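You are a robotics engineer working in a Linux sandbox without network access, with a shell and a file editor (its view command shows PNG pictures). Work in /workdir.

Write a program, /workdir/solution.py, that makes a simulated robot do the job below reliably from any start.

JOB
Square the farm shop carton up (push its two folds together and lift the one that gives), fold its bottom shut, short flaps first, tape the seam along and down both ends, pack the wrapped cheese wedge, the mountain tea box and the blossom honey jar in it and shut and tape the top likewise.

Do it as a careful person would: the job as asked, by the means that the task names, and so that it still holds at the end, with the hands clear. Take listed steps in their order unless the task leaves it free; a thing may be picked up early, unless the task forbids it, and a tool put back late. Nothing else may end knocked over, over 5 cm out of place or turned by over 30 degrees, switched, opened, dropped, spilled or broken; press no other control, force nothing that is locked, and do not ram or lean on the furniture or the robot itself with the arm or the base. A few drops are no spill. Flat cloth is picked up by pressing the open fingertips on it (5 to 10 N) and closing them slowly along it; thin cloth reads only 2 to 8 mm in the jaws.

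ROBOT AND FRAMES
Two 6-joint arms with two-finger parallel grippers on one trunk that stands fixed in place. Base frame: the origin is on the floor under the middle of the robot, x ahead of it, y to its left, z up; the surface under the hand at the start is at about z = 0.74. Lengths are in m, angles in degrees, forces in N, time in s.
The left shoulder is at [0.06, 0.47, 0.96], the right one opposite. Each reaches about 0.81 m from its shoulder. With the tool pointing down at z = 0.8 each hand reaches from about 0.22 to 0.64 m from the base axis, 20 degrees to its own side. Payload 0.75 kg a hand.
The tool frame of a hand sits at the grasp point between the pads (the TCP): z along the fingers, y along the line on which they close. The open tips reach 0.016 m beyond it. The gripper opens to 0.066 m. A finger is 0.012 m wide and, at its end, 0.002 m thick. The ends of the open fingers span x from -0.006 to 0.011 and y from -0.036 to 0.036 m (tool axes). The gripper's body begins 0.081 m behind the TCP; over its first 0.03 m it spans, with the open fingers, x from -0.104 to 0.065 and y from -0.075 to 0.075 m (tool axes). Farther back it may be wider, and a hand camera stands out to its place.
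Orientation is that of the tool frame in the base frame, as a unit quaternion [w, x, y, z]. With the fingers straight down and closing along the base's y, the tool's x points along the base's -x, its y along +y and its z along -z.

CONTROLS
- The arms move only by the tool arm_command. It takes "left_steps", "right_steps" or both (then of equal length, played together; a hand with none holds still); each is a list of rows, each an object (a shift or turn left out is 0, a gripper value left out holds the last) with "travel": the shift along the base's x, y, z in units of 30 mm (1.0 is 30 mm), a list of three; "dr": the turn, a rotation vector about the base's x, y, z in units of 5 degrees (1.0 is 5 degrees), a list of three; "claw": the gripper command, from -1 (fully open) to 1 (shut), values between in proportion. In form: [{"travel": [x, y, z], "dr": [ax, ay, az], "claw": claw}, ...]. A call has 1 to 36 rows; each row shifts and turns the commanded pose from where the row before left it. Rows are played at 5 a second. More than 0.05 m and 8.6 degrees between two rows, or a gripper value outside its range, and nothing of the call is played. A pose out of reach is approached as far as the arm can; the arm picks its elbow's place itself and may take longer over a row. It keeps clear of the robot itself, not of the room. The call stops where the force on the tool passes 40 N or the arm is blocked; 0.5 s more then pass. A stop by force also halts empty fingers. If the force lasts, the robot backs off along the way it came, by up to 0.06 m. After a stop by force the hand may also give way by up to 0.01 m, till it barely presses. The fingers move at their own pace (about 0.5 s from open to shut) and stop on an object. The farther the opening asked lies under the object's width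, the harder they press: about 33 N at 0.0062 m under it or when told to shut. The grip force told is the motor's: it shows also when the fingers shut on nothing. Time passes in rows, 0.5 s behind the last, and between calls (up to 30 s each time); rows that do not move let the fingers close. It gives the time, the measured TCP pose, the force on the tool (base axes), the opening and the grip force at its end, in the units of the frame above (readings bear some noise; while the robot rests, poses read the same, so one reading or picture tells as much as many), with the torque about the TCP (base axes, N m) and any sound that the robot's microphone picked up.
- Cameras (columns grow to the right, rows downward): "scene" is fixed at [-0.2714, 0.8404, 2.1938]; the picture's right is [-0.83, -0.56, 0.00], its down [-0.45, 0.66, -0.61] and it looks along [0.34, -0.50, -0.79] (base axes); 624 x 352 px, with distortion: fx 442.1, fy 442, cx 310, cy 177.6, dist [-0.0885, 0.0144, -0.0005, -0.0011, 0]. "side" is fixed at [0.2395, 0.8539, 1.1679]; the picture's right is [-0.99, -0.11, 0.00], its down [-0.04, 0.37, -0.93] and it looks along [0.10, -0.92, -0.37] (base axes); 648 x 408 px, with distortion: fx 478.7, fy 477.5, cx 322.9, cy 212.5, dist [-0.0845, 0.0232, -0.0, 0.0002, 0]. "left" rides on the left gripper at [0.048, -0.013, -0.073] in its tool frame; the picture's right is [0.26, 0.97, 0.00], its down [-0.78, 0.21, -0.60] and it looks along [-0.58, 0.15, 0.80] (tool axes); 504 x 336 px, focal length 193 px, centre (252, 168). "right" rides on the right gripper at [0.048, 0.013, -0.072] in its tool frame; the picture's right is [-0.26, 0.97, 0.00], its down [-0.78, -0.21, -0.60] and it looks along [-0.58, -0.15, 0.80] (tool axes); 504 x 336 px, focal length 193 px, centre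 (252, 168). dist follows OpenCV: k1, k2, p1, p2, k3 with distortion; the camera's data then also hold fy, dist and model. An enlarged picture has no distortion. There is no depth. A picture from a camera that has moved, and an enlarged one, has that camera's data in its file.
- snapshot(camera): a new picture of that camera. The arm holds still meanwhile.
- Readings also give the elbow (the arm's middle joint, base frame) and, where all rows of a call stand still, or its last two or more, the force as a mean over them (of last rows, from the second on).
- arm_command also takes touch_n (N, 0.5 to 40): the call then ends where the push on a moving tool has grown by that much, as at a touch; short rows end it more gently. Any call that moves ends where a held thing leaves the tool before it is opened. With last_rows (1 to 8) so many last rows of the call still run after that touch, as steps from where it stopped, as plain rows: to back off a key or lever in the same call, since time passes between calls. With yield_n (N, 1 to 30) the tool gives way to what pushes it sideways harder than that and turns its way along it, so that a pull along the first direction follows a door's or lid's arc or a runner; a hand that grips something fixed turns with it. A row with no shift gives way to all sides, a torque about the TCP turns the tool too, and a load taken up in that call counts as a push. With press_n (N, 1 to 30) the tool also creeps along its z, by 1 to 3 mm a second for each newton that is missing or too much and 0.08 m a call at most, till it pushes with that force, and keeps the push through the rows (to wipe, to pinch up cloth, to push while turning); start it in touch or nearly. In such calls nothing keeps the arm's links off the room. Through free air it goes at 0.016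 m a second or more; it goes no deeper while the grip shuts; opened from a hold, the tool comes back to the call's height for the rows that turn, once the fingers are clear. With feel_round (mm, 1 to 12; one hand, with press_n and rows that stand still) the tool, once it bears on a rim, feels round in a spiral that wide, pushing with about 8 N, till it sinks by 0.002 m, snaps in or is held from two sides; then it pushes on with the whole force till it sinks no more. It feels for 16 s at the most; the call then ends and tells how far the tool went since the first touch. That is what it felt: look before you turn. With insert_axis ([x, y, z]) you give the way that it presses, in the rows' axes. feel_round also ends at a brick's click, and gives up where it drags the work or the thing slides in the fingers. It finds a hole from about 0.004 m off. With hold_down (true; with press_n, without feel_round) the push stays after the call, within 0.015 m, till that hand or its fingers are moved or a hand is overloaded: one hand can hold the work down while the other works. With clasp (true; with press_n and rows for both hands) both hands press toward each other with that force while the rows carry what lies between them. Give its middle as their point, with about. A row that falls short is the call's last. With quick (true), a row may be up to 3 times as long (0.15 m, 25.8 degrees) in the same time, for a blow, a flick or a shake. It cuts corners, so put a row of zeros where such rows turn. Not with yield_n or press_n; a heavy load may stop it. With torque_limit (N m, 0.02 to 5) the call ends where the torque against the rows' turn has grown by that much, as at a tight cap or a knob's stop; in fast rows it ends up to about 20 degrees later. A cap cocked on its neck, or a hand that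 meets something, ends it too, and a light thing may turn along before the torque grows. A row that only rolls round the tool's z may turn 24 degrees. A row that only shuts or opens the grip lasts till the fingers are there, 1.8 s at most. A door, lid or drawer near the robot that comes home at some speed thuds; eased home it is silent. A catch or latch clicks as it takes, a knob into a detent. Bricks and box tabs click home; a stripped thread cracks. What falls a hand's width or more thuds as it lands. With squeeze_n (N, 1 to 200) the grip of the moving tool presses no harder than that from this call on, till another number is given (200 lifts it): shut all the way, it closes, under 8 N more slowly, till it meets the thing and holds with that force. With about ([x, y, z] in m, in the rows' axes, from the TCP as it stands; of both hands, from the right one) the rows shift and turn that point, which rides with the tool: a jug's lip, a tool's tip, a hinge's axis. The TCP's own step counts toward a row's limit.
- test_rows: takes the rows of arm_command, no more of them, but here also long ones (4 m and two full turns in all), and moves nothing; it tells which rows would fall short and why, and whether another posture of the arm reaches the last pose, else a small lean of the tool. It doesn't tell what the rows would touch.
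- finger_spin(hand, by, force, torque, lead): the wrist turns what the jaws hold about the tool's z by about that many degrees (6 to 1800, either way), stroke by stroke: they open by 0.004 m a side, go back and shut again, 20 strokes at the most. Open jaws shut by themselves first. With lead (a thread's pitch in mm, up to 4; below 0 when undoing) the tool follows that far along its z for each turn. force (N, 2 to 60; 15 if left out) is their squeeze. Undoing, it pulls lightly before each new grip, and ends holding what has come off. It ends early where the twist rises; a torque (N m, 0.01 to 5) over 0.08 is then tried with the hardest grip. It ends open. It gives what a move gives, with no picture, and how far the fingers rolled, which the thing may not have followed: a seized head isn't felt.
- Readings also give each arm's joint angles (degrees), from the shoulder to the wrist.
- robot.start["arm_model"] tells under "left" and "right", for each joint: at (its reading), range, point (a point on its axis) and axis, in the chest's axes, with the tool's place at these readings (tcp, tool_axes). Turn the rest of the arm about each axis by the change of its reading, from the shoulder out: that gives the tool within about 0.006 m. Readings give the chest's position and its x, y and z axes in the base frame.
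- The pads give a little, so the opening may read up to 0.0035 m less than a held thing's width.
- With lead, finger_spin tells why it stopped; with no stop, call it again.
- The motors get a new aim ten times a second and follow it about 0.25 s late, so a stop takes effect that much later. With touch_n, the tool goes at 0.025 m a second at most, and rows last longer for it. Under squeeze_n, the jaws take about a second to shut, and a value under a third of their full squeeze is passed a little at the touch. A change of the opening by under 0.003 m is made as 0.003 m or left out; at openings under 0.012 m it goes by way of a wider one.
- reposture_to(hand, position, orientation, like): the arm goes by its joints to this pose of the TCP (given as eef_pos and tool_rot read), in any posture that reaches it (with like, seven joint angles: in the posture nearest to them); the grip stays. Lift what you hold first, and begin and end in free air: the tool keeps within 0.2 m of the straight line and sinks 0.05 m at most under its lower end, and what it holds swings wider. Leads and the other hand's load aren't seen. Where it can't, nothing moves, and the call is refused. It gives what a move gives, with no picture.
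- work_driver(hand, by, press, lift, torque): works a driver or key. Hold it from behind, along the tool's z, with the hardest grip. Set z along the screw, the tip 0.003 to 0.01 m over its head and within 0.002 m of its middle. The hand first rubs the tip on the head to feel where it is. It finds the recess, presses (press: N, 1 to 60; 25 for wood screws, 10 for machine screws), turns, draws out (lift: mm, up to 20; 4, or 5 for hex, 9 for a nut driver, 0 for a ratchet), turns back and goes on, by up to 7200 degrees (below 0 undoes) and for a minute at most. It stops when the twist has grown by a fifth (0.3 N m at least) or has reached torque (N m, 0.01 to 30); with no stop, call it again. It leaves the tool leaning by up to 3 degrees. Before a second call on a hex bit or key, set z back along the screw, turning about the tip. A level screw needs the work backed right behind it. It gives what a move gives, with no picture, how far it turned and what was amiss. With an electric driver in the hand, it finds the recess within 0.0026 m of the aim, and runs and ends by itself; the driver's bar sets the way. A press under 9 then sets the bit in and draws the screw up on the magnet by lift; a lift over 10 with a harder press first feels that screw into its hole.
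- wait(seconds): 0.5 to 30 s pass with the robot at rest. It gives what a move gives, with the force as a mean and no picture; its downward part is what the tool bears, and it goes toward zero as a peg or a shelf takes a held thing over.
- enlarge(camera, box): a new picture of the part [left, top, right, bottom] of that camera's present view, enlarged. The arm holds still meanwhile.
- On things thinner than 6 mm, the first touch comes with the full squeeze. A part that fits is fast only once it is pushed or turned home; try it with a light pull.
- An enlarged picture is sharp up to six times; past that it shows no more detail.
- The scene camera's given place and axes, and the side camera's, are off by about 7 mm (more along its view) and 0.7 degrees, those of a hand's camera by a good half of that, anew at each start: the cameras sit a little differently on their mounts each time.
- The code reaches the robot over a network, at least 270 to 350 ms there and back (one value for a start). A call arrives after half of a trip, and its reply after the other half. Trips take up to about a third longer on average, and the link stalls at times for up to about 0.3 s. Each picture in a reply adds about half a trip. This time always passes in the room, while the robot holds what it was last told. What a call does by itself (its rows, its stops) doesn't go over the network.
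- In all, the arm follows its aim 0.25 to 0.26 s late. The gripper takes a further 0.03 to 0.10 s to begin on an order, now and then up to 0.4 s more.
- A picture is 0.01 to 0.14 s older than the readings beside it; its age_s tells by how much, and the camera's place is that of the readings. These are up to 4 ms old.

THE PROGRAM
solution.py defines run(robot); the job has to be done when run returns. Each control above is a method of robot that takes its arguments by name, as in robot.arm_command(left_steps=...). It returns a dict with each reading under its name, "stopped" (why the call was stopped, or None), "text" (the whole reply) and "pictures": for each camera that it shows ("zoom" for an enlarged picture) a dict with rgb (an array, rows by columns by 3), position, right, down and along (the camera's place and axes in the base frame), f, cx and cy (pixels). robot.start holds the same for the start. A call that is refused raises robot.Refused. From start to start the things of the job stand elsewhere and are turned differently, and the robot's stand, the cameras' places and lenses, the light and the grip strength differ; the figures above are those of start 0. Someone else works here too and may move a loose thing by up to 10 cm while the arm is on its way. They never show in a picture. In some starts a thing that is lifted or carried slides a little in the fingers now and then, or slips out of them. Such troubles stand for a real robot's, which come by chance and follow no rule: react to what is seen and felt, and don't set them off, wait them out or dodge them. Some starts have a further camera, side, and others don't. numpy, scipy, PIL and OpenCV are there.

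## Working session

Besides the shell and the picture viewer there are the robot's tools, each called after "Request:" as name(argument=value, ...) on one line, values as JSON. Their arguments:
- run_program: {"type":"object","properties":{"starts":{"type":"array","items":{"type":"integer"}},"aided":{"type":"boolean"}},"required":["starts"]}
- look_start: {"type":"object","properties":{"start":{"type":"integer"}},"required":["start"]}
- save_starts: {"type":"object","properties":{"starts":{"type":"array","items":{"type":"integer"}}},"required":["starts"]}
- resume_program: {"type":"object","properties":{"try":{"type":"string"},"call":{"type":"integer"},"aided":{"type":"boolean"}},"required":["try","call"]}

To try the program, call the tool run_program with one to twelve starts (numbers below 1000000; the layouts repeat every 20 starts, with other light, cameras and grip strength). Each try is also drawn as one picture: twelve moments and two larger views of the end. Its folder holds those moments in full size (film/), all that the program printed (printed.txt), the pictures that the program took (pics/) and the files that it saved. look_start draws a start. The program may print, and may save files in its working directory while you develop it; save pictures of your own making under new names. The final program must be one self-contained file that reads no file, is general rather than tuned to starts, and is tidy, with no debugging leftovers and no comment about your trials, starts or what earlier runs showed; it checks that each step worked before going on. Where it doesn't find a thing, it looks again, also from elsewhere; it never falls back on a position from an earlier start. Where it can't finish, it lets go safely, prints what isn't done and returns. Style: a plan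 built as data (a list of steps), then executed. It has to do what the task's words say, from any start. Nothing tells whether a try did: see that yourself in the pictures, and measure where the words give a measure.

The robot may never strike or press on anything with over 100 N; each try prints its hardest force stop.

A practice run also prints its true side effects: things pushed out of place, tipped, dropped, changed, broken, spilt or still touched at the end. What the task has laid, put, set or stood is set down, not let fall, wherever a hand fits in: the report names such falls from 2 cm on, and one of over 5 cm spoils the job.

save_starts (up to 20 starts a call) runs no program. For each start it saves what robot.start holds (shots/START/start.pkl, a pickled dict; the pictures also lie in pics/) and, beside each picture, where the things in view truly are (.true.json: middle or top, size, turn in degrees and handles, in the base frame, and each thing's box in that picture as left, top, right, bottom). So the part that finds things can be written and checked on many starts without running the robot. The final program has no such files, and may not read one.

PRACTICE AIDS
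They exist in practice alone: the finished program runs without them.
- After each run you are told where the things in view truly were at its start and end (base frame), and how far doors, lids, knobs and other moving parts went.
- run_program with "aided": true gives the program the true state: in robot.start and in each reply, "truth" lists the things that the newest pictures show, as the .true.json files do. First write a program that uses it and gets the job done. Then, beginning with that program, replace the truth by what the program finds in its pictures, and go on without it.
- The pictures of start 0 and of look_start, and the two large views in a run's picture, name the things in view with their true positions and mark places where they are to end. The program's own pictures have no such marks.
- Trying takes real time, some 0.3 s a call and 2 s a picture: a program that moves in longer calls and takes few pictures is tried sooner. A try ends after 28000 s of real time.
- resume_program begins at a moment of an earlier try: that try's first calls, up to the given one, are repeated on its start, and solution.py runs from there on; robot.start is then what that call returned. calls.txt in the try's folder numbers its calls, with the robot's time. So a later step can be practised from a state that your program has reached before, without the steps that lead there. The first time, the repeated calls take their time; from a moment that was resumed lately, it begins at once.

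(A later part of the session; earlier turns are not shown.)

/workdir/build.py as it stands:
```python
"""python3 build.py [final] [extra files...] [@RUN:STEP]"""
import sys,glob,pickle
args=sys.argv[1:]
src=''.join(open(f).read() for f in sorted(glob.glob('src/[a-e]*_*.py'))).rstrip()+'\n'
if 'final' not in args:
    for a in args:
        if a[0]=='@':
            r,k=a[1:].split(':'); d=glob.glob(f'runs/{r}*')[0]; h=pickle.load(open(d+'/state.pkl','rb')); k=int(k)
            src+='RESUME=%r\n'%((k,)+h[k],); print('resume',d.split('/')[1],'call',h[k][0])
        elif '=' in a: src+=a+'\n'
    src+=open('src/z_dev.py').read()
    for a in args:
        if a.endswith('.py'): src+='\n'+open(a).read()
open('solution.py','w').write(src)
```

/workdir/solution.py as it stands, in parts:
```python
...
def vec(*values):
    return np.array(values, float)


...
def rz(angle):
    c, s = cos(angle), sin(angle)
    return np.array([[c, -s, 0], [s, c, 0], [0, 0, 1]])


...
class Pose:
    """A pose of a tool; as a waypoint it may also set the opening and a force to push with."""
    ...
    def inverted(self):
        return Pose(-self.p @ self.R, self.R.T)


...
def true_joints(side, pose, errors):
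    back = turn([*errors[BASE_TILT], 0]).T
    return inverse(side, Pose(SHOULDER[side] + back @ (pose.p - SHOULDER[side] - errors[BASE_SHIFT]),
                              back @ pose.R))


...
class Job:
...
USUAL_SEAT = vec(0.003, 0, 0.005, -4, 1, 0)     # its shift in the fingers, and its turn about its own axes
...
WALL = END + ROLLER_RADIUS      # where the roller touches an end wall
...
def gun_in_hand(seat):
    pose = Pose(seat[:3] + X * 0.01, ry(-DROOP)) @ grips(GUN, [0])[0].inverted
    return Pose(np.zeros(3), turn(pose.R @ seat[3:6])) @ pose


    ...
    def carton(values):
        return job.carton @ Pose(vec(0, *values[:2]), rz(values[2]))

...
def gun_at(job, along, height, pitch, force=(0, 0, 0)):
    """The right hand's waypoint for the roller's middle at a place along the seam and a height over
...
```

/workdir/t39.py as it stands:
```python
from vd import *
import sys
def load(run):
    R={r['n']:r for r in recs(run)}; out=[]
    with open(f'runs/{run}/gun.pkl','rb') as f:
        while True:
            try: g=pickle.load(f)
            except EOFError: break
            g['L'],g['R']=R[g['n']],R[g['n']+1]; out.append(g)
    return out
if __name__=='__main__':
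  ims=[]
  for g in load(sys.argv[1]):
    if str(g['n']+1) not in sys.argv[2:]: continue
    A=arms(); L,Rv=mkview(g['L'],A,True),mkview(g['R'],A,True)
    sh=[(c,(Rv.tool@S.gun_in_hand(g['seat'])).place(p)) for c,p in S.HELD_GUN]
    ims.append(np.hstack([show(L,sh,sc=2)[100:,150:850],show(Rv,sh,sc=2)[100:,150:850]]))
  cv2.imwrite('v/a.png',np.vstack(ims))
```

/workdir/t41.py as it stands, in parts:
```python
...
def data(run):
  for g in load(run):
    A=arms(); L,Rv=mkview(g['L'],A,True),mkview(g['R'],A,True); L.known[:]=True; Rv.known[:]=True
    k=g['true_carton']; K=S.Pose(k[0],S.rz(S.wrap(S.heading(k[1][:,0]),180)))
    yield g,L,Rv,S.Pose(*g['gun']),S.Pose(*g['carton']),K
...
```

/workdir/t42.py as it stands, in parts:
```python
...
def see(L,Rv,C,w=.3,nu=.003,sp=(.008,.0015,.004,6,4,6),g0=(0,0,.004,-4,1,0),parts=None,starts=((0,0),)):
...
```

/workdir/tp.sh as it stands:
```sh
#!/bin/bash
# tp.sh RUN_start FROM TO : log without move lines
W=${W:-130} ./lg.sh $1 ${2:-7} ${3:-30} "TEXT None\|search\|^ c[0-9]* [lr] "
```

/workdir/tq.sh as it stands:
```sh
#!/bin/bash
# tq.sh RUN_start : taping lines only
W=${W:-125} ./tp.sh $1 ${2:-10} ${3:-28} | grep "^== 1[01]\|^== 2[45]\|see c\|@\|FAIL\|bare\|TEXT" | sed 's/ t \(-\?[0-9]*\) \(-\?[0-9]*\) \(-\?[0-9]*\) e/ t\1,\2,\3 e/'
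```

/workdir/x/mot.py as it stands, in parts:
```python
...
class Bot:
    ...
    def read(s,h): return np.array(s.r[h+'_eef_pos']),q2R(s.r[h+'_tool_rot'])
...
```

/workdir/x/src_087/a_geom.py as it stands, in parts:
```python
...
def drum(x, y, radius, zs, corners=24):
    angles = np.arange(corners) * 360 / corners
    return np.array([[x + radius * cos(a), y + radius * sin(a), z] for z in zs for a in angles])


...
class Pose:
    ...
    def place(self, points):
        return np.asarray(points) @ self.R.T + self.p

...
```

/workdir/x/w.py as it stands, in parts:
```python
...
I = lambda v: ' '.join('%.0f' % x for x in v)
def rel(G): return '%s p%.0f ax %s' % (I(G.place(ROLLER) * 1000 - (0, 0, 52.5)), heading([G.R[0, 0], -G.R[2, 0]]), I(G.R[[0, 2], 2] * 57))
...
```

```bash
cd /workdir; ./tq.sh 091_start4 24 26 | cut -c1-118
```

```text
== 24 tape the top's far end (call 722)
 see c727 3 0 9 -8 4 -0 47/53 57 c0.8 | 139 32 18 p73 ax 3 1 | @137 26 22 p73 ax -1 0 C -2 1 1
c732 125 0 -46 f9 t0,0,0 e 3 -3 -3 M-1.5 @124 -11 -44 p77 ax -2 8 C -2 1 1 R
 see c735 5 0 10 -8 3 10 42/82 67 c0.6 | 127 -5 -50 p76 ax -0 8 | @124 -11 -45 p77 ax -3 8 C -2 1 1
c738 125 0 -40 f9 t0,1,2 e 4 -4 -5 M-1.1 @124 -10 -36 p77 ax -2 8 C -2 1 1 R
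c743 125 0 -16 f9 t0,1,2 e 4 -3 -8 M-1.0 @124 -8 -15 p77 ax -2 8 C -2 1 1 R
 see c746 4 -0 10 -8 2 10 45/73 67 c0.6 | 127 -5 -19 p76 ax 0 9 | @123 -9 -15 p77 ax -2 8 C -2 1 1
 see c750 6 -0 11 -7 2 1 41/74 61 c0.7 | 133 1 -28 p75 ax -3 7 | @131 4 -23 p76 ax -7 5 C -4 -2 -0
. see c756 7 -0 10 -6 2 -0 55/60 62 c0.7 | 98 19 10 p72 ax -1 -11 | @96 18 14 p72 ax -2 -12 C -4 -2 -0
c759 102 0 12 f10 t-1,1,0 e 2 -0 -7 M-.3 @95 11 14 p74 ax -3 -13 C -4 -2 -0 R
 see c762 6 -0 9 -5 3 0 59/63 54 c0.8 | 97 11 11 p73 ax -1 -12 | @95 11 14 p74 ax -2 -13 C -4 -2 -0
c767 81 0 12 f10 t3,-0,0 e 4 -2 -5 M-.1 @84 4 14 p73 ax -2 -12 C -4 -2 -0 R
c771 60 0 12 f10 t3,-0,0 e 4 -2 -7 M-.4 @66 4 13 p72 ax -2 -11 C -4 -2 -0 R
c776 32 0 12 f10 t3,-0,0 e 5 -3 -7 M-.2 @47 2 13 p70 ax -3 -12 C -4 -2 -0 R
c781 35 0 24 f0 t0,-0,0 e 0 -1 -3 M0.4 @32 18 21 p49 ax -4 -0 C -4 -2 -0 R
c785 43 0 12 f10 t0,-0,0 e -1 0 -4 M-.8 @42 10 15 p45 ax -3 -16 C -4 -2 -0 R
c789 22 0 12 f10 t0,-0,0 e 2 -1 -9 M-.6 @29 5 13 p42 ax -4 -15 C -4 -2 -0 R
c793 1 0 12 f10 t0,-0,0 e 4 -1 -9 M-.6 @11 2 13 p40 ax -3 -14 C -4 -2 -0 R
c796 -13 0 12 f10 t0,-0,0 e 3 -1 -8 M-.6 @-7 4 13 p40 ax -3 -14 C -4 -2 -0 R
c800 -34 0 12 f10 t0,-0,0 e 4 -1 -8 M-.6 @-26 3 14 p38 ax -3 -14 C -4 -2 -0 R
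c803 -48 0 12 f10 t0,-0,0 e 3 -0 -8 M-.4 @-41 6 14 p37 ax -3 -15 C -4 -2 -0 R
c807 -69 0 12 f10 t0,-0,0 e 5 -2 -7 M-.6 @-62 5 13 p36 ax -3 -15 C -4 -2 -0 R
.c815 -69 0 12 f10 t0,-0,0 e 0 -1 -7 M-1.0 @-65 9 14 p36 ax -3 -16 C -4 -2 -0 
c821 -89 0 12 f10 t0,-0,0 e 3 -1 -7 M-.7 @-80 6 15 p34 ax -3 -15 C -4 -2 -0 R
c826 -105 0 12 f10 t0,-0,0 e 5 1 -7 M-.7 @-95 5 13 p33 ax -4 -15 C -4 -2 -0 R
c832 -125 0 -16 f7 t0,-0,0 e 2 0 1 M1.1 @-128 2 -21 p28 ax 9 2 C -4 -2 -0 R
c837 -125 0 -40 f7 t0,-0,0 e 1 -0 -6 M0.6 @-129 -4 -48 p34 ax 7 3 C -4 -2 -0 R
c840 -125 0 -52 f7 t0,-0,0 e 3 0 -5 M0.6 @-126 -7 -58 p38 ax 4 3 C -4 -2 -0 SR
c844 -125 0 -70 f7 t0,-0,0 e 3 0 1 M0.8 @-126 -9 -70 p40 ax 1 2 C -4 -2 -0 R
c849 -125 0 -11 f7 t0,-0,0 e 1 -1 1 M1.2 @-129 8 -16 p28 ax 11 1 C -4 -2 -0 SR
.c854 -125 0 -6 f7 t0,-0,0 e 1 -1 0 M1.2 @-128 10 -10 p27 ax 10 -0 C -4 -2 -0 
c859 -125 0 -1 f7 t0,-0,0 e 22 4 2 M0.5 @-98 8 10 p23 ax 8 1 C -4 -2 0 R
c864 -125 0 -6 f7 t0,-0,0 e 1 -1 -1 M1.2 @-128 7 -11 p27 ax 8 -3 C -4 -2 0 R
c867 -125 0 -18 f7 t0,-0,0 e -0 -1 -6 M0.6 @-128 4 -26 p29 ax 7 -2 C -4 -2 0 R
c871 -125 0 -36 f7 t0,-0,0 e -1 -1 -6 M0.7 @-127 4 -44 p35 ax 6 -1 C -4 -2 0 R
c874 -125 0 -48 f3 t0,-0,0 e 2 0 -7 M0.2 @-127 6 -59 p47 ax 6 2 C -4 -2 0 S
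```

```bash
cd /workdir; ./tq.sh 091_start4 10 15 | cut -c1-118 | grep -n "\-125\|FAIL\|==" | head -70
```

```text
1:== 10 tape the bottom's far end (call 189)
16:== 11 tape the bottom's seam and near end (call 247)
26:.c297 -125 0 -16 f7 t0,1,0 e 18 3 1 M0.7 @-107 -33 11 p10 ax 2 4 C -3 -3 -1 
27:.c302 -125 0 -21 f7 t0,1,0 e 15 2 1 M0.5 @-108 -29 11 p9 ax 3 4 C -3 -3 -1 
28:.......c313 -125 -10 -21 f8 t0,1,0 e 19 3 2 M0.5 @-105 -66 13 p9 ax -4 5 C -3 -3 -0 
29:.c318 -125 -10 -26 f8 t0,1,0 e 3 -2 1 M1.0 @-124 -65 -6 p12 ax -3 4 C -3 -3 -0 
30:.......c329 -125 10 -26 f8 t0,1,0 e 5 -2 1 M1.1 @-125 -46 -10 p13 ax -3 4 C -3 -3 -0 
31:.......c340 -125 -20 -26 f8 t0,1,0 e 4 -3 2 M1.1 @-124 -71 -7 p13 ax -1 4 C -3 -3 -0 
32:.......c351 -125 20 -26 f8 t0,1,0 e 4 -3 2 M1.0 @-125 -27 -10 p13 ax -0 3 C -3 -3 -0 
33:...... FAILED c359 the tape would not stick ['tape_near_end:1929', 'tape_wall:1837', 'trials:1831']
34:== 10 tape the bottom's far end (call 399)
60:c507 -125 0 -16 f7 t0,-2,0 e 3 -1 0 M0.9 @-124 -22 -12 p16 ax 4 0 C -5 -4 -1 R
61:.......c518 -125 0 -16 f8 t0,-2,0 e 5 -1 1 M1.1 @-124 -23 -14 p16 ax 4 0 C -5 -4 -1 
62:.......c529 -125 -10 -16 f8 t0,-2,0 e 4 -1 0 M1.0 @-125 -28 -15 p16 ax 5 -0 C -5 -4 -1 
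63:.......c540 -125 10 -16 f8 t0,-2,0 e 4 -1 1 M1.1 @-126 -5 -16 p17 ax 6 -1 C -5 -4 -1 
64:c543 -125 10 -28 f8 t0,-2,0 e 2 -2 1 M1.0 @-126 -7 -23 p16 ax 6 -0 C -5 -4 -1 R
65:c548 -125 10 -52 f8 t0,-2,0 e 1 -2 2 M0.9 @-126 -8 -46 p16 ax 6 0 C -5 -4 -1 R
66:c556 -125 10 -11 f8 t0,-2,0 e 4 0 0 M1.1 @-127 1 -11 p17 ax 7 -1 C -4 -4 -0 R
67:c560 -125 10 -29 f8 t0,-2,0 e 2 -3 1 M1.0 @-127 -4 -24 p16 ax 7 -0 C -4 -4 -0 R
68:c565 -125 10 -53 f8 t0,-2,0 e 1 -3 1 M0.9 @-126 -3 -47 p15 ax 8 0 C -4 -4 -0 R
69:c569 -125 10 -48 f4 t0,-2,0 e 2 0 -8 M0.5 @-130 -1 -51 p52 ax 5 7 C -4 -4 -0 S
```

```bash
cd /workdir; ./tq.sh 091_start4 10 15 | cut -c1-118 | sed -n '16,26p;49,60p'; sed -n 1,60p src/d1_find.py | grep -n "HELD_GUN\|ROLLER\|GUN" ; grep -n "HELD_GUN\|^ROLLER\|^GUN" -A6 src/c_vision.py | cut -c1-160 | head -50
```

```text
== 11 tape the bottom's seam and near end (call 247)
c252 43 0 12 f10 t0,1,0 e -0 2 -7 M-.6 @32 4 15 p46 ax -8 -17 C -3 -1 -1 R
c255 29 0 12 f10 t0,1,0 e 2 1 -7 M-.5 @19 2 13 p45 ax -8 -16 C -3 -1 -1 R
c259 8 0 12 f10 t0,1,0 e 3 1 -6 M-.6 @1 0 14 p44 ax -8 -17 C -3 -1 -1 R
c263 -13 0 12 f10 t0,1,0 e 2 1 -7 M-.6 @-21 2 14 p42 ax -7 -17 C -4 -1 -0 R
c267 -34 0 12 f10 t0,1,0 e -0 1 -7 M-.6 @-43 -0 14 p40 ax -8 -16 C -4 -1 -0 R
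c270 -48 0 12 f10 t0,1,0 e 2 0 -6 M-.6 @-54 1 15 p39 ax -7 -17 C -4 -1 -0 R
c274 -69 0 12 f10 t0,1,0 e 3 1 -7 M-.7 @-75 0 14 p37 ax -7 -17 C -4 -1 -0 R
.c282 -69 0 12 f10 t0,1,0 e -0 1 -4 M-1.0 @-79 4 16 p38 ax -8 -18 C -3 -3 -1 
c287 -85 0 12 f10 t0,1,0 e 4 1 -5 M-.8 @-90 -1 14 p37 ax -8 -16 C -3 -3 -1 R
.c297 -125 0 -16 f7 t0,1,0 e 18 3 1 M0.7 @-107 -33 11 p10 ax 2 4 C -3 -3 -1 
c460 54 0 12 f0 t0,-2,0 e 1 2 -6 M0.4 @48 20 15 p46 ax -1 -18 C -5 -1 -1 S
c462 54 0 12 f10 t0,-2,0 e -1 1 -7 M-.7 @49 6 14 p45 ax -1 -14 C -5 -1 -1 R
c465 40 0 12 f10 t0,-2,0 e 2 -0 -7 M-.5 @39 1 15 p45 ax -1 -13 C -5 -1 -1 R
c469 19 0 12 f10 t0,-2,0 e 4 1 -8 M-.6 @20 1 13 p44 ax -1 -12 C -5 -1 -1 R
c473 -2 0 12 f10 t0,-2,0 e 3 0 -8 M-.6 @-0 -0 14 p42 ax -1 -12 C -5 -1 -1 R
c477 -23 0 12 f10 t0,-2,0 e 2 0 -8 M-.6 @-23 0 14 p40 ax -1 -12 C -5 -1 -1 R
c480 -37 0 12 f10 t0,-2,0 e 2 1 -7 M-.6 @-37 0 14 p39 ax -1 -12 C -5 -1 -1 R
c483 -51 0 12 f10 t0,-2,0 e 1 1 -7 M-.6 @-52 1 13 p38 ax -1 -12 C -5 -1 -1 R
c487 -72 0 12 f10 t0,-2,0 e 3 2 -7 M-.7 @-72 -1 13 p37 ax -1 -12 C -5 -1 -1 R
.c495 -72 0 12 f10 t0,-2,0 e -2 2 -5 M-1.0 @-77 4 12 p38 ax -2 -13 C -5 -3 -1 
c501 -92 0 12 f10 t0,-2,0 e 2 2 -6 M-.8 @-91 1 13 p36 ax -2 -12 C -5 -4 -1 R
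c507 -125 0 -16 f7 t0,-2,0 e 3 -1 0 M0.9 @-124 -22 -12 p16 ax 4 0 C -5 -4 -1 R
39:    GUN: [(0.38, -0.52), (0.33, -0.68), (0.52, -0.55), (0.35, -0.35)],
282:GUN = Thing("tape gun", [("red", drum(0, 0, 0.0364, [0.053, 0.054])), ("tape", drum(0, 0, 0.0538, [0.004, 0.054])),
283-                         ("red", HANDLE)],
284-            range(0, 360, 15), vec(0.19, 0.075, 0.06), vec(-0.0817, -0.027, 0.019), (180, 187, 173, 194), 0.023)
285-FLAT_CARTON = Thing("flat carton", [(colour, corners - Z * TABLE) for colour, corners in lying_carton((0, 0, 0, FLAT))],
286-                    range(-90, 90, 15), vec(0.127, 0.187, 0.012))
287-GOODS = (CHEESE, TEA, JAR)
288:ROLLER = vec(0.1053, -0.0618, 0.029)    # the middle of the gun's roller, in the gun's frame
289:ROLLER_RADIUS, ROLLER_HALF = 0.012, 0.025
290-LOOSE_TAPE = vec(*((x, y, z) for x, y in ((0.048, 0.0244), (0.0946, -0.0672), (0.1, -0.0728), (0.107, -0.0738))
291-                   for z in (0.005, 0.053)))
292:HELD_GUN = [*GUN.parts[1:], ("tape", LOOSE_TAPE)]
293-
294-
295-def likely_places(views, thing):
296-    """Rough places of a thing, by how well it would cover patches of its colour, the best first."""
297-    colour, corners = thing.parts[0]
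298-    shifts = block(*[(-0.05, 0, 0.05) if thing is FLAT_CARTON else [0]] * 2, [0])
```

```bash
cd /workdir; python3 build.py >/dev/null; cat > t50.py <<'E'
exec(open('solution.py').read().split('# ======== development hook')[0])
class A: errors=np.zeros(17)
class J: pass
job=J(); job.rig={'right':A}; job.gun_seat=USUAL_SEAT; job.nudge=np.zeros(3); job.trim=np.zeros(3)
def info(along,h,p,f):
    hand=gun_at(job,along,h,p,f)['right']; q=true_joints('right',hand,A.errors)
    G=job.carton.inverted@hand@gun_in_hand(job.gun_seat+(0,0,0,0,0,0))
    return '%d:ax%.0f,%.0f q5=%s'%(p,*(G.R[[0,2],2]*57),None if q is None else int(q[4]))
for z in (.8665,.7925):
    job.carton=Pose(vec(.36,-.015,z),rz(-18))
    print('z',z)
    for h in (-.016,-.05):
        print(' near',h,[info(-WALL,h,p,X*7) for p in (10,15,20,25,30,35,40,45,51)])
    print(' top far',[info(.1,.012,p,Z*-10) for p in (55,60,64,68,72,76)])
    print(' top mid',[info(.03,.012,p,Z*-10) for p in (40,46,50,55,60,64,68,72,76)])
E
python3 t50.py
```

```text
z 0.8665
 near -0.016 ['10:ax13,13 q5=67', '15:ax14,13 q5=64', '20:ax14,13 q5=61', '25:ax15,13 q5=58', '30:ax15,14 q5=55', '35:ax15,14 q5=53', '40:ax16,14 q5=51', '45:ax16,14 q5=50', '51:ax17,14 q5=49']
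 near -0.05 ['10:ax13,13 q5=67', '15:ax14,13 q5=64', '20:ax14,13 q5=61', '25:ax15,13 q5=57', '30:ax15,14 q5=54', '35:ax15,14 q5=51', '40:ax16,14 q5=49', '45:ax16,14 q5=47', '51:ax17,14 q5=45']
 top far ['55:ax-4,-14 q5=18', '60:ax-4,-14 q5=15', '64:ax-4,-14 q5=15', '68:ax-3,-14 q5=17', '72:ax-3,-14 q5=20', '76:ax-3,-14 q5=24']
 top mid ['40:ax-4,-15 q5=44', '46:ax-4,-15 q5=38', '50:ax-4,-15 q5=33', '55:ax-4,-14 q5=28', '60:ax-4,-14 q5=23', '64:ax-4,-14 q5=20', '68:ax-3,-14 q5=19', '72:ax-3,-14 q5=19', '76:ax-3,-14 q5=20']
z 0.7925
 near -0.016 ['10:ax13,13 q5=68', '15:ax14,13 q5=64', '20:ax14,13 q5=61', '25:ax15,13 q5=57', '30:ax15,14 q5=54', '35:ax15,14 q5=50', '40:ax16,14 q5=47', '45:ax16,14 q5=44', '51:ax17,14 q5=41']
 near -0.05 ['10:ax13,13 q5=69', '15:ax14,13 q5=65', '20:ax14,13 q5=61', '25:ax15,13 q5=57', '30:ax15,14 q5=53', '35:ax15,14 q5=49', '40:ax16,14 q5=46', '45:ax16,14 q5=42', '51:ax17,14 q5=38']
 top far ['55:ax-4,-14 q5=17', '60:ax-3,-8 q5=14', '64:ax-3,-8 q5=14', '68:ax-3,-8 q5=15', '72:ax-3,-9 q5=15', '76:ax-3,-13 q5=14']
 top mid ['40:ax-4,-15 q5=46', '46:ax-4,-15 q5=39', '50:ax-4,-15 q5=33', '55:ax-4,-14 q5=27', '60:ax-4,-14 q5=20', '64:ax-4,-14 q5=14', '68:ax-3,-10 q5=14', '72:ax-3,-9 q5=14', '76:ax-3,-9 q5=15']
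```

```bash
cd /workdir; grep -n "^LEAN\|^TOE\|^LANE\|^TWIST\|^DROOP" x/src_086/d5_tape.py x/src_087/d5_tape.py | cut -c1-150; for s in 0 4 6 7 11 12; do echo "-- $s"; grep -h "^\.*c[0-9]* -125 " runs/086_start$s/log.txt | grep "@" | cut -c1-105 | awk 'NR<=7'; done
```

```text
x/src_086/d5_tape.py:7:DROOP = 42                      # the gun's head sinks by this much, till its tail bears on the hand
x/src_086/d5_tape.py:15:LEAN = (22, 22, 5)              # a lean onto the roller's right end
x/src_086/d5_tape.py:16:TOE_IN = (-8, 5, 3)             # a turn about their normal
x/src_086/d5_tape.py:17:LANE = (0.004, 0.013, 0.009)    # an aim to the left of the seam
x/src_087/d5_tape.py:7:DROOP = 42                      # the gun's head sinks by this much, till its tail bears on the hand
x/src_087/d5_tape.py:15:LEAN = (22, 22, 5)              # a lean onto the roller's right end
x/src_087/d5_tape.py:16:TOE_IN = (-8, 5, 3)             # a turn about their normal
x/src_087/d5_tape.py:17:LANE = (0.004, 0.013, 0.009)    # an aim to the left of the seam
-- 0
-- 4
-- 6
-- 7
-- 11
-- 12
```

```bash
cd /workdir; grep -n "^== 11" -A60 runs/086_start0/log.txt | cut -c1-130 | grep -v " c[0-9]* [rl] \[" | head -30; ls runs | tail -22 | tr '\n' ' '
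```

```text
268:== 11 tape the bottom's seam and near end (call 214)
269-   c215 TEXT None {'stops so far': '1, the hardest at 40 N'}
271-   c216 TEXT None {'stops so far': '1, the hardest at 40 N'}
272-   c217 TEXT None {'stops so far': '1, the hardest at 40 N'}
273-   c218 TEXT None {'stops so far': '1, the hardest at 40 N'}
274-c218 29 0 12 f10 e -1 -1 0 M-0.8 @36 -1 14 p44 ax -2 -14 in -5 -2 2 C -7 -9 -0 
275-   c220 TEXT None {'stops so far': '1, the hardest at 40 N'}
276-.   c221 TEXT None {'stops so far': '1, the hardest at 40 N'}
277-.   c222 TEXT None {'stops so far': '1, the hardest at 40 N'}
278-c222 8 0 12 f10 e 2 -1 -5 M-0.7 @23 -4 13 p41 ax -2 -13 in -6 -1 3 C -7 -9 -0 
279-   c224 TEXT None {'heard': 'rip', 'stops so far': '1, the hardest at 40 N'}
280-c224 1 0 12 f10 e 3 -2 -5 M-0.8 @19 -5 14 p40 ax -2 -12 in -6 -1 4 C -7 -9 -0 R
281-   c226 TEXT None {'stops so far': '1, the hardest at 40 N'}
282-.   c227 TEXT None {'heard': 'rip', 'stops so far': '1, the hardest at 40 N'}
283-c227 -13 0 12 f10 e 2 -2 -5 M-0.6 @3 -6 14 p39 ax -2 -12 in -6 -2 4 C -7 -9 -0 R
284-   c229 TEXT None {'stops so far': '1, the hardest at 40 N'}
285-.   c230 TEXT None {'stops so far': '1, the hardest at 40 N'}
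286-.   c231 TEXT None {'heard': 'rip', 'stops so far': '1, the hardest at 40 N'}
287-c231 -34 0 12 f10 e 3 -2 -5 M-0.8 @-16 -7 14 p38 ax -3 -12 in -6 -2 4 C -7 -9 -0 R
288-   c233 TEXT None {'stops so far': '1, the hardest at 40 N'}
289-.   c234 TEXT None {'stops so far': '1, the hardest at 40 N'}
290-.   c235 TEXT None {'heard': 'rip', 'stops so far': '1, the hardest at 40 N'}
291-c235 -55 0 12 f10 e 2 -2 -5 M-0.6 @-40 -3 14 p37 ax -2 -12 in -6 -1 4 C -7 -9 -0 R
292-   c237 TEXT None {'stops so far': '1, the hardest at 40 N'}
293-.   c238 TEXT None {'heard': 'rip', 'stops so far': '1, the hardest at 40 N'}
294-c238 -69 0 12 f10 e 3 -1 -6 M-0.8 @-54 -7 13 p36 ax -2 -11 in -7 -2 4 C -7 -9 -0 R
295-   c240 TEXT None {'stops so far': '1, the hardest at 40 N'}
297-   c241 TEXT None {'stops so far': '1, the hardest at 40 N'}
299-   c242 TEXT None {'stops so far': '1, the hardest at 40 N'}
301-   c243 TEXT None {'stops so far': '1, the hardest at 40 N'}
083_start2 084_start1 084_start2 084_start4 084_start5 085_start11 085_start12 085_start4 085_start6 085_start7 085_start9 086_start0 086_start11 086_start12 086_start4 086_start6 086_start7 087_start4 088_start4 089_start4 090_start4 091_start4 
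```

```bash
cd /workdir; for s in 0 4 6 7 11 12; do echo "-- $s"; grep -h "c[0-9]* -12[0-9] -\?[0-9]* -[0-9]* f" runs/086_start$s/log.txt | grep "@" | sed 's/^\.* *//; s/ in .* C / C /' | cut -c1-90 | awk 'NR<=10'; done
```

```text
-- 0
c263 -129 0 -16 f7 e -1 -6 0 M1.1 @-127 4 -10 p16 ax 10 9 C 1 -14 7 R
c267 -129 0 -37 f7 e -2 -6 0 M1.0 @-127 7 -25 p14 ax 9 11 C 2 -15 8 R
c271 -129 0 -58 f7 e -3 -6 1 M1.0 @-127 6 -46 p14 ax 8 11 C 2 -16 8 R
c274 -129 0 -48 f3 e 0 -3 -6 M0.4 @-129 9 -52 p47 ax 10 13 C 2 -17 8 S
c587 -129 0 -16 f7 e -3 -2 0 M1.2 @-130 -15 -10 p26 ax 15 6 C 1 -2 1 R
c590 -129 0 -30 f7 e -5 -1 -1 M0.7 @-131 -11 -25 p29 ax 15 6 C 1 -2 1 R
c594 -129 0 -51 f7 e -6 -1 -1 M0.8 @-131 -14 -46 p37 ax 15 7 C 1 -2 1 R
c597 -129 0 -48 f3 e 0 0 -4 M0.3 @-133 -10 -51 p48 ax 16 8 C 1 -2 1 S
-- 4
c306 -129 12 -16 f7 e -3 -4 1 M1.1 @-127 2 -26 p20 ax 11 -2 C -5 -15 2 SR
c310 -129 12 -11 f7 e -4 -4 1 M1.1 @-129 11 -15 p19 ax 11 -2 C -4 -16 3 R
c313 -129 12 -25 f7 e -6 -5 2 M0.8 @-129 11 -25 p18 ax 12 -1 C -4 -16 3 R
c317 -129 12 -46 f7 e -7 -6 2 M1.2 @-128 10 -46 p18 ax 12 -1 C -4 -16 3 R
c321 -129 12 -48 f4 e 0 -1 -4 M0.7 @-131 11 -57 p54 ax 8 6 C -4 -16 3 S
-- 6
c267 -129 0 -16 f7 e -9 -3 1 M1.1 @-130 5 -15 p18 ax 16 8 C -3 -11 2 R
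c271 -129 0 -37 f7 e -11 -5 3 M1.0 @-129 7 -26 p15 ax 15 10 C -2 -12 3 R
c275 -129 0 -58 f7 e -11 -5 3 M0.9 @-130 8 -46 p15 ax 16 10 C -2 -12 3 R
c278 -129 0 -48 f3 e -6 1 -6 M0.8 @-131 7 -59 p48 ax 17 11 C -2 -12 3 S
c523 -129 0 -16 f7 e -6 1 1 M1.3 @-130 3 -18 p27 ax 16 6 C -1 -9 1 R
c526 -129 0 -30 f7 e -9 0 -1 M1.0 @-131 1 -32 p30 ax 16 8 C -1 -9 1 R
c529 -129 0 -44 f7 e -10 0 -2 M1.0 @-131 1 -46 p35 ax 16 8 C -1 -9 1 R
c532 -129 0 -48 f3 e -6 2 -3 M0.5 @-131 1 -56 p48 ax 16 9 C -1 -9 1 S
-- 7
c266 -129 0 -16 f7 e -2 -5 -1 M1.0 @-128 -3 -13 p17 ax 9 9 C -8 -10 7 R
c270 -129 0 -37 f7 e -1 -4 0 M0.9 @-125 -14 -24 p14 ax 2 4 C -8 -11 7 
c276 -129 0 -16 f8 e 0 -3 0 M1.0 @-126 -16 -8 p15 ax 0 3 C -8 -11 7 
c280 -129 0 -37 f8 e -2 -5 1 M1.0 @-125 -14 -22 p13 ax 2 3 C -8 -11 8 
c286 -129 -12 -16 f8 e 20 3 3 M0.3 @-102 -29 11 p10 ax -3 4 C -8 -11 8 
c290 -129 -12 -21 f8 e 1 -3 2 M1.1 @-124 -27 -8 p14 ax -2 2 C -8 -12 8 
c294 -129 -12 -42 f8 e -1 -4 0 M0.8 @-126 -28 -27 p13 ax -2 3 C -8 -11 8 
c300 -129 12 -21 f8 e -1 -4 1 M1.1 @-125 -5 -14 p16 ax 2 2 C -8 -12 8 
c304 -129 12 -42 f8 e -4 -4 1 M1.0 @-125 -4 -26 p13 ax 2 3 C -7 -11 8 R
c308 -129 12 -63 f8 e -5 -5 2 M0.9 @-125 -4 -47 p13 ax 2 3 C -7 -11 8 R
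-- 11
c256 -129 0 -16 f7 e -2 -4 1 M0.8 @-127 -15 -7 p17 ax 13 4 C -8 -10 1 
c260 -129 0 -37 f7 e -4 -5 0 M0.9 @-127 -16 -26 p16 ax 13 5 C -8 -10 1 
c266 -129 -12 -16 f8 e 2 -3 -1 M1.0 @-126 -24 -9 p16 ax 9 3 C -6 -11 2 
c270 -129 -12 -37 f8 e 0 -4 0 M0.8 @-126 -25 -25 p15 ax 9 4 C -6 -11 2 
c276 -129 12 -16 f8 e 0 -3 -2 M1.0 @-127 -4 -12 p18 ax 10 2 C -6 -11 2 R
c280 -129 12 -37 f8 e -1 -4 -1 M0.9 @-128 -4 -26 p16 ax 11 3 C -6 -11 3 R
c284 -129 12 -58 f8 e -3 -4 -1 M0.9 @-128 -4 -47 p16 ax 11 3 C -6 -11 3 R
c288 -129 12 -48 f4 e -2 0 -7 M0.6 @-130 0 -46 p52 ax 10 10 C -6 -11 3 S
c438 -129 0 -16 f7 e 21 0 -3 M0.4 @-88 10 14 p9 ax 18 14 C -11 -4 2 
c442 -129 0 -21 f7 e 20 1 -1 M0.2 @-89 11 14 p8 ax 18 15 C -11 -3 1 
-- 12
c243 -129 0 -16 f7 e -1 -4 -2 M1.1 @-128 2 -12 p18 ax 10 10 C -7 -17 6 R
c247 -129 0 -37 f7 e -3 -5 -2 M1.0 @-128 1 -26 p16 ax 9 11 C -7 -17 6 R
c251 -129 0 -58 f7 e -3 -5 -1 M1.1 @-128 -1 -46 p16 ax 9 11 C -7 -17 6 R
c254 -129 0 -48 f3 e -1 -1 -10 M0.5 @-130 5 -53 p47 ax 12 13 C -7 -18 6 S
c508 -129 0 -16 f7 e -8 -3 -1 M1.5 @-129 -8 -18 p28 ax 12 7 C -12 -12 2 R
c511 -129 0 -30 f7 e -11 -4 -5 M1.1 @-130 -10 -32 p30 ax 12 8 C -12 -12 2 R
c514 -129 0 -44 f7 e -11 -4 -5 M1.0 @-128 -13 -45 p35 ax 11 9 C -12 -12 2 R
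c517 -129 0 -48 f3 e -7 -1 -6 M0.6 @-130 -12 -53 p47 ax 11 10 C -12 -12 2 S
```

```bash
cd /workdir; cat t41.py t42.py | cut -c1-240; sed -n '/^def fit_outline/,/^def [a-z_]*(/p' src/c_vision.py
```

```text
from t39 import *
X,Y,Z=np.eye(3); I=lambda v:' '.join('%3.0f'%x for x in v)
def rel(G): return np.r_[G.place(S.ROLLER)*1000-(0,0,52.5),S.heading([G.R[0,0],-G.R[2,0]]),G.R[[0,2],2]*57]
def data(run):
  for g in load(run):
    A=arms(); L,Rv=mkview(g['L'],A,True),mkview(g['R'],A,True); L.known[:]=True; Rv.known[:]=True
    k=g['true_carton']; K=S.Pose(k[0],S.rz(S.wrap(S.heading(k[1][:,0]),180)))
    yield g,L,Rv,S.Pose(*g['gun']),S.Pose(*g['carton']),K
def seat_of(tool,T):
    H=tool.inverted@T; b=S.gun_in_hand(np.zeros(6)); v=b.R.T@S.turn_of(H.R@b.R.T); q=S.gun_in_hand(np.r_[0,0,0,v])
    return np.r_[(S.turn(b.R@v).T@(H.p-q.p))*1000,v]
if __name__=='__main__':
 for run in sys.argv[1:]:
  E=[]; prev=np.zeros(6)
  for g,L,Rv,T,C,K in data(run):
    gun=lambda v:[(c,(Rv.tool@S.gun_in_hand(v)).place(p)) for c,p in S.HELD_GUN]
    fits=[S.fit_outline([L],gun,q,(.008,.003,.008,7,5,7),(25,12,6,3)) for q in (np.r_[0,0,.006,0,2,0],np.r_[0,0,.016,0,6,0])]
    f=max(fits,key=lambda f:f.matched.sum()); G=Rv.tool@S.gun_in_hand(f.values)
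    cs=lambda v:C@S.Pose(S.vec(*v[:3]),S.rz(v[3]))
    fc=S.fit_outline([L],lambda v:S.carton_parts(cs(v),90,[90]*4,90),np.zeros(4),(.006,.008,.002,2)); C2=cs(fc.values)
    e=rel(C2.inverted@G)-rel(K.inverted@T); E.append(e)
    print(g['n']+1,'true seat',I(seat_of(Rv.tool,T)),'| fit',I(f.values*([1000]*3+[1]*3)),'%d/%d'%(f.matched[0],f.in_sight[0]),'| c',I(fc.values*(1000,1000,1000,1)),'| err',I(e),'| abs',I((G.place(S.ROLLER)-T.place(S.ROLLER))@K.R*1000))
  print('mean',I(np.mean(E,0)),'sd',I(np.std(E,0)))
from t41 import *
def see(L,Rv,C,w=.3,nu=.003,sp=(.008,.0015,.004,6,4,6),g0=(0,0,.004,-4,1,0),parts=None,starts=((0,0),)):
    Rv.maps['tape']=np.zeros_like(Rv.value); Rv.weight=w
    gun=lambda v:[(c,(Rv.tool@S.gun_in_hand(v[:6])).place(p)) for c,p in parts or S.HELD_GUN]
    cl,cr=L.camera(),Rv.camera()
    fits=[S.fit_outline([L,Rv],gun,np.r_[g0,0,0,0]+(dx,0,0,0,0,dp,0,0,0),np.r_[sp,[nu]*3],(30,15,7,3),lambda v:[cl,cr+v[6:]]) for dx,dp in starts]
    f=max(fits,key=lambda f:f.matched@(1,w))
    cs=lambda v:C@S.Pose(S.vec(0,*v[:2]),S.rz(v[2]))
    fc=S.fit_outline([L],lambda v:S.carton_parts(cs(v),90,[90]*4,90),np.zeros(3),(.008,.002,2))
    return f,Rv.tool@S.gun_in_hand(f.values[:6]),cs(fc.values*(1,0,1))
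if __name__=='__main__':
  D=[d for run in sys.argv[1:] for d in list(data(run))[:14]]
  for name,k in dict(a={},w1=dict(w=1),w15=dict(w=.15),nu0=dict(nu=1e-4),nu0w15=dict(nu=1e-4,w=.15),nu6=dict(nu=.006),ms=dict(starts=((0,0),(.012,0),(.006,8)))).items():
    E=[]; A=[]
    for g,L,Rv,T,C,K in D:
        f,G,C2=see(L,Rv,C,**k); e=rel(C2.inverted@G)-rel(K.inverted@T); e[0]=((G.place(S.ROLLER)-T.place(S.ROLLER))@K.R*1000)[0]; E.append(e)
    print('%-7s'%name,'mean',I(np.mean(E,0)),'sd',' '.join('%.1f'%x for x in np.std(E,0)),'max',I(np.abs(E-np.mean(E,0)).max(0)))
def fit_outline(views, shape, guess, spread, reaches=(14, 7, 3), cameras=None):
    """Adjusts the values of shape(values), a list of (colour, corners), till its outline lies on
    the views' edges. spread says how far each value is likely to be from its guess."""
    fixed = [view.camera() for view in views]
    cameras = cameras or (lambda _: fixed)
    guess, spread = np.asarray(guess, float), np.asarray(spread, float)

    def misses(scaled):
        values = guess + scaled * spread
        parts = shape(values)
        return [((view.project(points_of(rows, parts), camera) - edges) * rows[:, 3:5]).sum(1)
                for view, camera, (rows, edges, _) in zip(views, cameras(values), matches)]

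    def costs(scaled):
        pixels = np.concatenate(misses(scaled))
        weights = np.repeat([view.weight for view in views], [len(rows) for rows, _, _ in matches])
        return np.r_[weights * pixels / (1 + (pixels / slack) ** 2) ** 0.35, 2 * scaled]

    scaled = np.zeros(len(guess))
    for reach in reaches:
        values, slack = guess + scaled * spread, reach / 3
        parts = shape(values)
        matches = [match_edges(view, parts, camera, reach) for view, camera in zip(views, cameras(values))]
        scaled = least_squares(costs, scaled, max_nfev=5).x
    return Fit(guess + scaled * spread, np.array([(np.abs(m) < 1.5).sum() for m in misses(scaled)]),
               np.array([count for _, _, count in matches]))


def covered(views, parts):
```

```bash
cd /workdir; cat > t51.py <<'E'
from t42 import *
import itertools
D=[d for run in sys.argv[1:] for d in list(data(run))]
print(len(D))
def parts(r,z0,z1,loose=True): return [("tape",S.drum(0,0,r,[z0,z1])),("red",S.HANDLE)]+([("tape",S.LOOSE_TAPE)] if loose else [])
def ev(name,**k):
    E=[]
    for g,L,Rv,T,C,K in D:
        f,G,C2=see(L,Rv,C,**k); e=rel(C2.inverted@G)-rel(K.inverted@T); e[0]=((G.place(S.ROLLER)-T.place(S.ROLLER))@K.R*1000)[0]; E.append(np.r_[e,f.matched[0]/max(f.in_sight[0],1)*100])
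    E=np.array(E); print('%-12s'%name,'mean',I(np.mean(E,0)),'sd',' '.join('%.1f'%x for x in np.std(E,0)),'max',I(np.abs(E-np.mean(E,0)).max(0)),flush=True); return E
g0=(.003,0,.005,-4,1,0); st=((0,0),(0,-7),(0,7))
E=ev('now',g0=g0,starts=st)
ev('r.0525',g0=g0,starts=st,parts=parts(.0525,.004,.054))
ev('r.0525w',g0=g0,starts=st,parts=parts(.0525,.005,.053))
ev('r.0515',g0=g0,starts=st,parts=parts(.0515,.005,.053))
ev('tight',g0=g0,starts=st,sp=(.004,.001,.003,6,4,6))
ev('tight r',g0=g0,starts=st,sp=(.004,.001,.003,6,4,6),parts=parts(.0525,.005,.053))
E
time python3 t51.py 088_start4 090_start4 091_start4
```

```text
50
now          mean   4  -2  -2  -0   1   1  62 sd 2.5 4.3 3.3 1.1 2.8 0.9 16.9 max  10  11  14   6   8   3  36
r.0525       mean   4  -1  -2  -0   0   1  63 sd 2.1 4.1 2.8 0.9 2.7 0.8 16.4 max   7  11  10   4   9   3  35
r.0525w      mean   2  -2  -2   0   3   1  63 sd 3.5 4.8 3.8 1.2 4.9 1.3 15.7 max  11  13  16   6  11   4  39
r.0515       mean   2  -2  -2   0   3   1  63 sd 3.5 4.7 3.6 1.1 4.8 1.4 16.2 max  11  12  15   5  10   5  39
tight        mean   5  -2  -1  -1   1   1  61 sd 4.9 4.2 3.5 1.5 3.3 0.9 15.8 max  18  11  12   5   8   3  37
tight r      mean   1  -2  -1   0   2   1  63 sd 4.5 4.5 3.3 1.3 4.6 1.2 15.4 max  11  11  13   4  11   3  35
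real	1m58.160s
user	1m56.026s
sys	0m0.447s
```

```bash
cd /workdir; ./tq.sh 091_start4 10 15 | cut -c1-118 | sed -n '1,15p;34,48p'
```

```text
== 10 tape the bottom's far end (call 189)
 see c194 10 0 8 -7 -0 -0 50/55 60 c0.8 | 143 10 18 p72 ax -1 5 | @139 10 22 p73 ax -2 4 C -2 -1 -0
c199 125 0 -46 f9 t0,0,0 e 0 0 -1 M-1.3 @123 -0 -44 p77 ax 1 9 C -4 -6 -1 R
 see c202 11 -1 8 -10 -1 9 43/81 72 c0.6 | 124 -5 -45 p77 ax 2 10 | @123 -0 -44 p77 ax 1 9 C -4 -3 -1
c207 125 0 -28 f9 t0,1,-1 e 1 -0 -5 M-1.0 @124 0 -31 p77 ax 3 9 C -5 -4 -1 R
c210 125 0 -16 f9 t0,1,-1 e 0 -0 -4 M-1.0 @124 4 -18 p76 ax 0 8 C -5 -4 -1 R
 see c213 10 -1 8 -10 -2 10 41/75 85 c0.5 | 123 -4 -18 p77 ax 1 9 | @124 4 -18 p76 ax 0 8 C -5 -4 -2
 see c217 14 -1 10 -8 -2 1 42/75 59 c0.6 | 130 5 -26 p76 ax -1 7 | @125 10 -24 p76 ax -2 6 C -2 -3 -1
. see c223 18 -1 12 -6 -2 -3 47/61 54 c0.7 | 94 25 8 p74 ax 1 -16 | @91 23 15 p74 ax 0 -17 C -2 -1 -0
c226 102 0 12 f10 t7,1,0 e 2 2 -9 M-.1 @89 8 14 p77 ax -4 -14 C -2 -1 -0 R
 see c229 19 -1 14 -7 -2 -3 54/67 45 c0.7 | 91 10 4 p77 ax -0 -13 | @89 9 14 p77 ax -4 -14 C -2 -1 -0
c236 67 0 12 f10 t17,1,0 e 4 -0 -11 M0.0 @70 1 14 p75 ax -1 -13 C -2 -1 -0 R
c239 53 0 12 f10 t17,1,0 e 3 -1 -11 M0.1 @55 1 14 p76 ax -3 -13 C -2 -1 -0 R
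c243 32 0 12 f10 t17,1,0 e 5 1 -10 M-.2 @34 2 14 p76 ax -3 -13 C -2 -1 -0 R
c246 18 0 12 f10 t17,1,0 e 5 0 -11 M-.2 @20 1 14 p76 ax -3 -13 C -2 -1 -0 R
== 10 tape the bottom's far end (call 399)
 see c404 5 -0 7 -9 1 -0 51/54 56 c0.8 | 140 15 20 p73 ax 2 4 | @137 15 25 p73 ax 1 3 C -3 -2 -0
c408 125 0 -46 f0 t0,0,0 e 5 0 -11 M0.2 @126 5 -50 p77 ax -5 6 C -3 -2 -0 R
c410 125 0 -46 f9 t0,0,0 e -1 -2 -3 M-1.2 @125 -2 -43 p76 ax 3 9 C -6 -5 -1 
 see c413 6 -0 7 -10 0 10 50/84 84 c0.6 | 123 -2 -48 p76 ax 3 10 | @124 -3 -43 p77 ax 3 9 C -6 -1 -0
c417 125 0 -34 f9 t0,2,1 e -1 -0 -4 M-1.0 @123 0 -30 p77 ax 2 8 C -6 -2 -0 R
c420 125 0 -22 f9 t0,2,1 e -2 0 -3 M-1.0 @124 1 -18 p77 ax 4 8 C -7 -2 -0 R
 see c423 5 -1 8 -11 0 10 48/73 85 c0.7 | 122 1 -22 p77 ax 3 9 | @124 1 -19 p77 ax 3 8 C -7 -2 -0
 see c427 7 -0 8 -11 -0 2 45/77 58 c0.8 | 133 3 -24 p74 ax 1 8 | @130 4 -20 p75 ax -0 7 C -3 -2 -0
. see c433 10 -1 9 -8 -0 -2 49/60 62 c0.8 | 93 22 9 p73 ax 1 -15 | @91 20 14 p73 ax 0 -16 C -3 -1 -0
c436 102 0 12 f10 t5,2,0 e 2 1 -6 M-.1 @88 12 15 p77 ax -4 -15 C -3 -1 -0 R
 see c439 11 -1 9 -5 0 -3 49/59 58 c0.8 | 91 12 8 p76 ax -2 -14 | @88 13 15 p77 ax -4 -15 C -3 -2 -0
c446 67 0 12 f10 t14,-2,0 e 3 -1 -8 M-.0 @68 3 14 p75 ax -4 -14 C -3 -2 -0 R
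c449 53 0 12 f10 t14,-2,0 e 4 -1 -8 M-.2 @54 3 14 p76 ax -2 -14 C -3 -2 -0 R
c453 32 0 12 f10 t14,-2,0 e 4 -1 -8 M-.3 @34 3 15 p75 ax -4 -14 C -3 -2 -0 R
```

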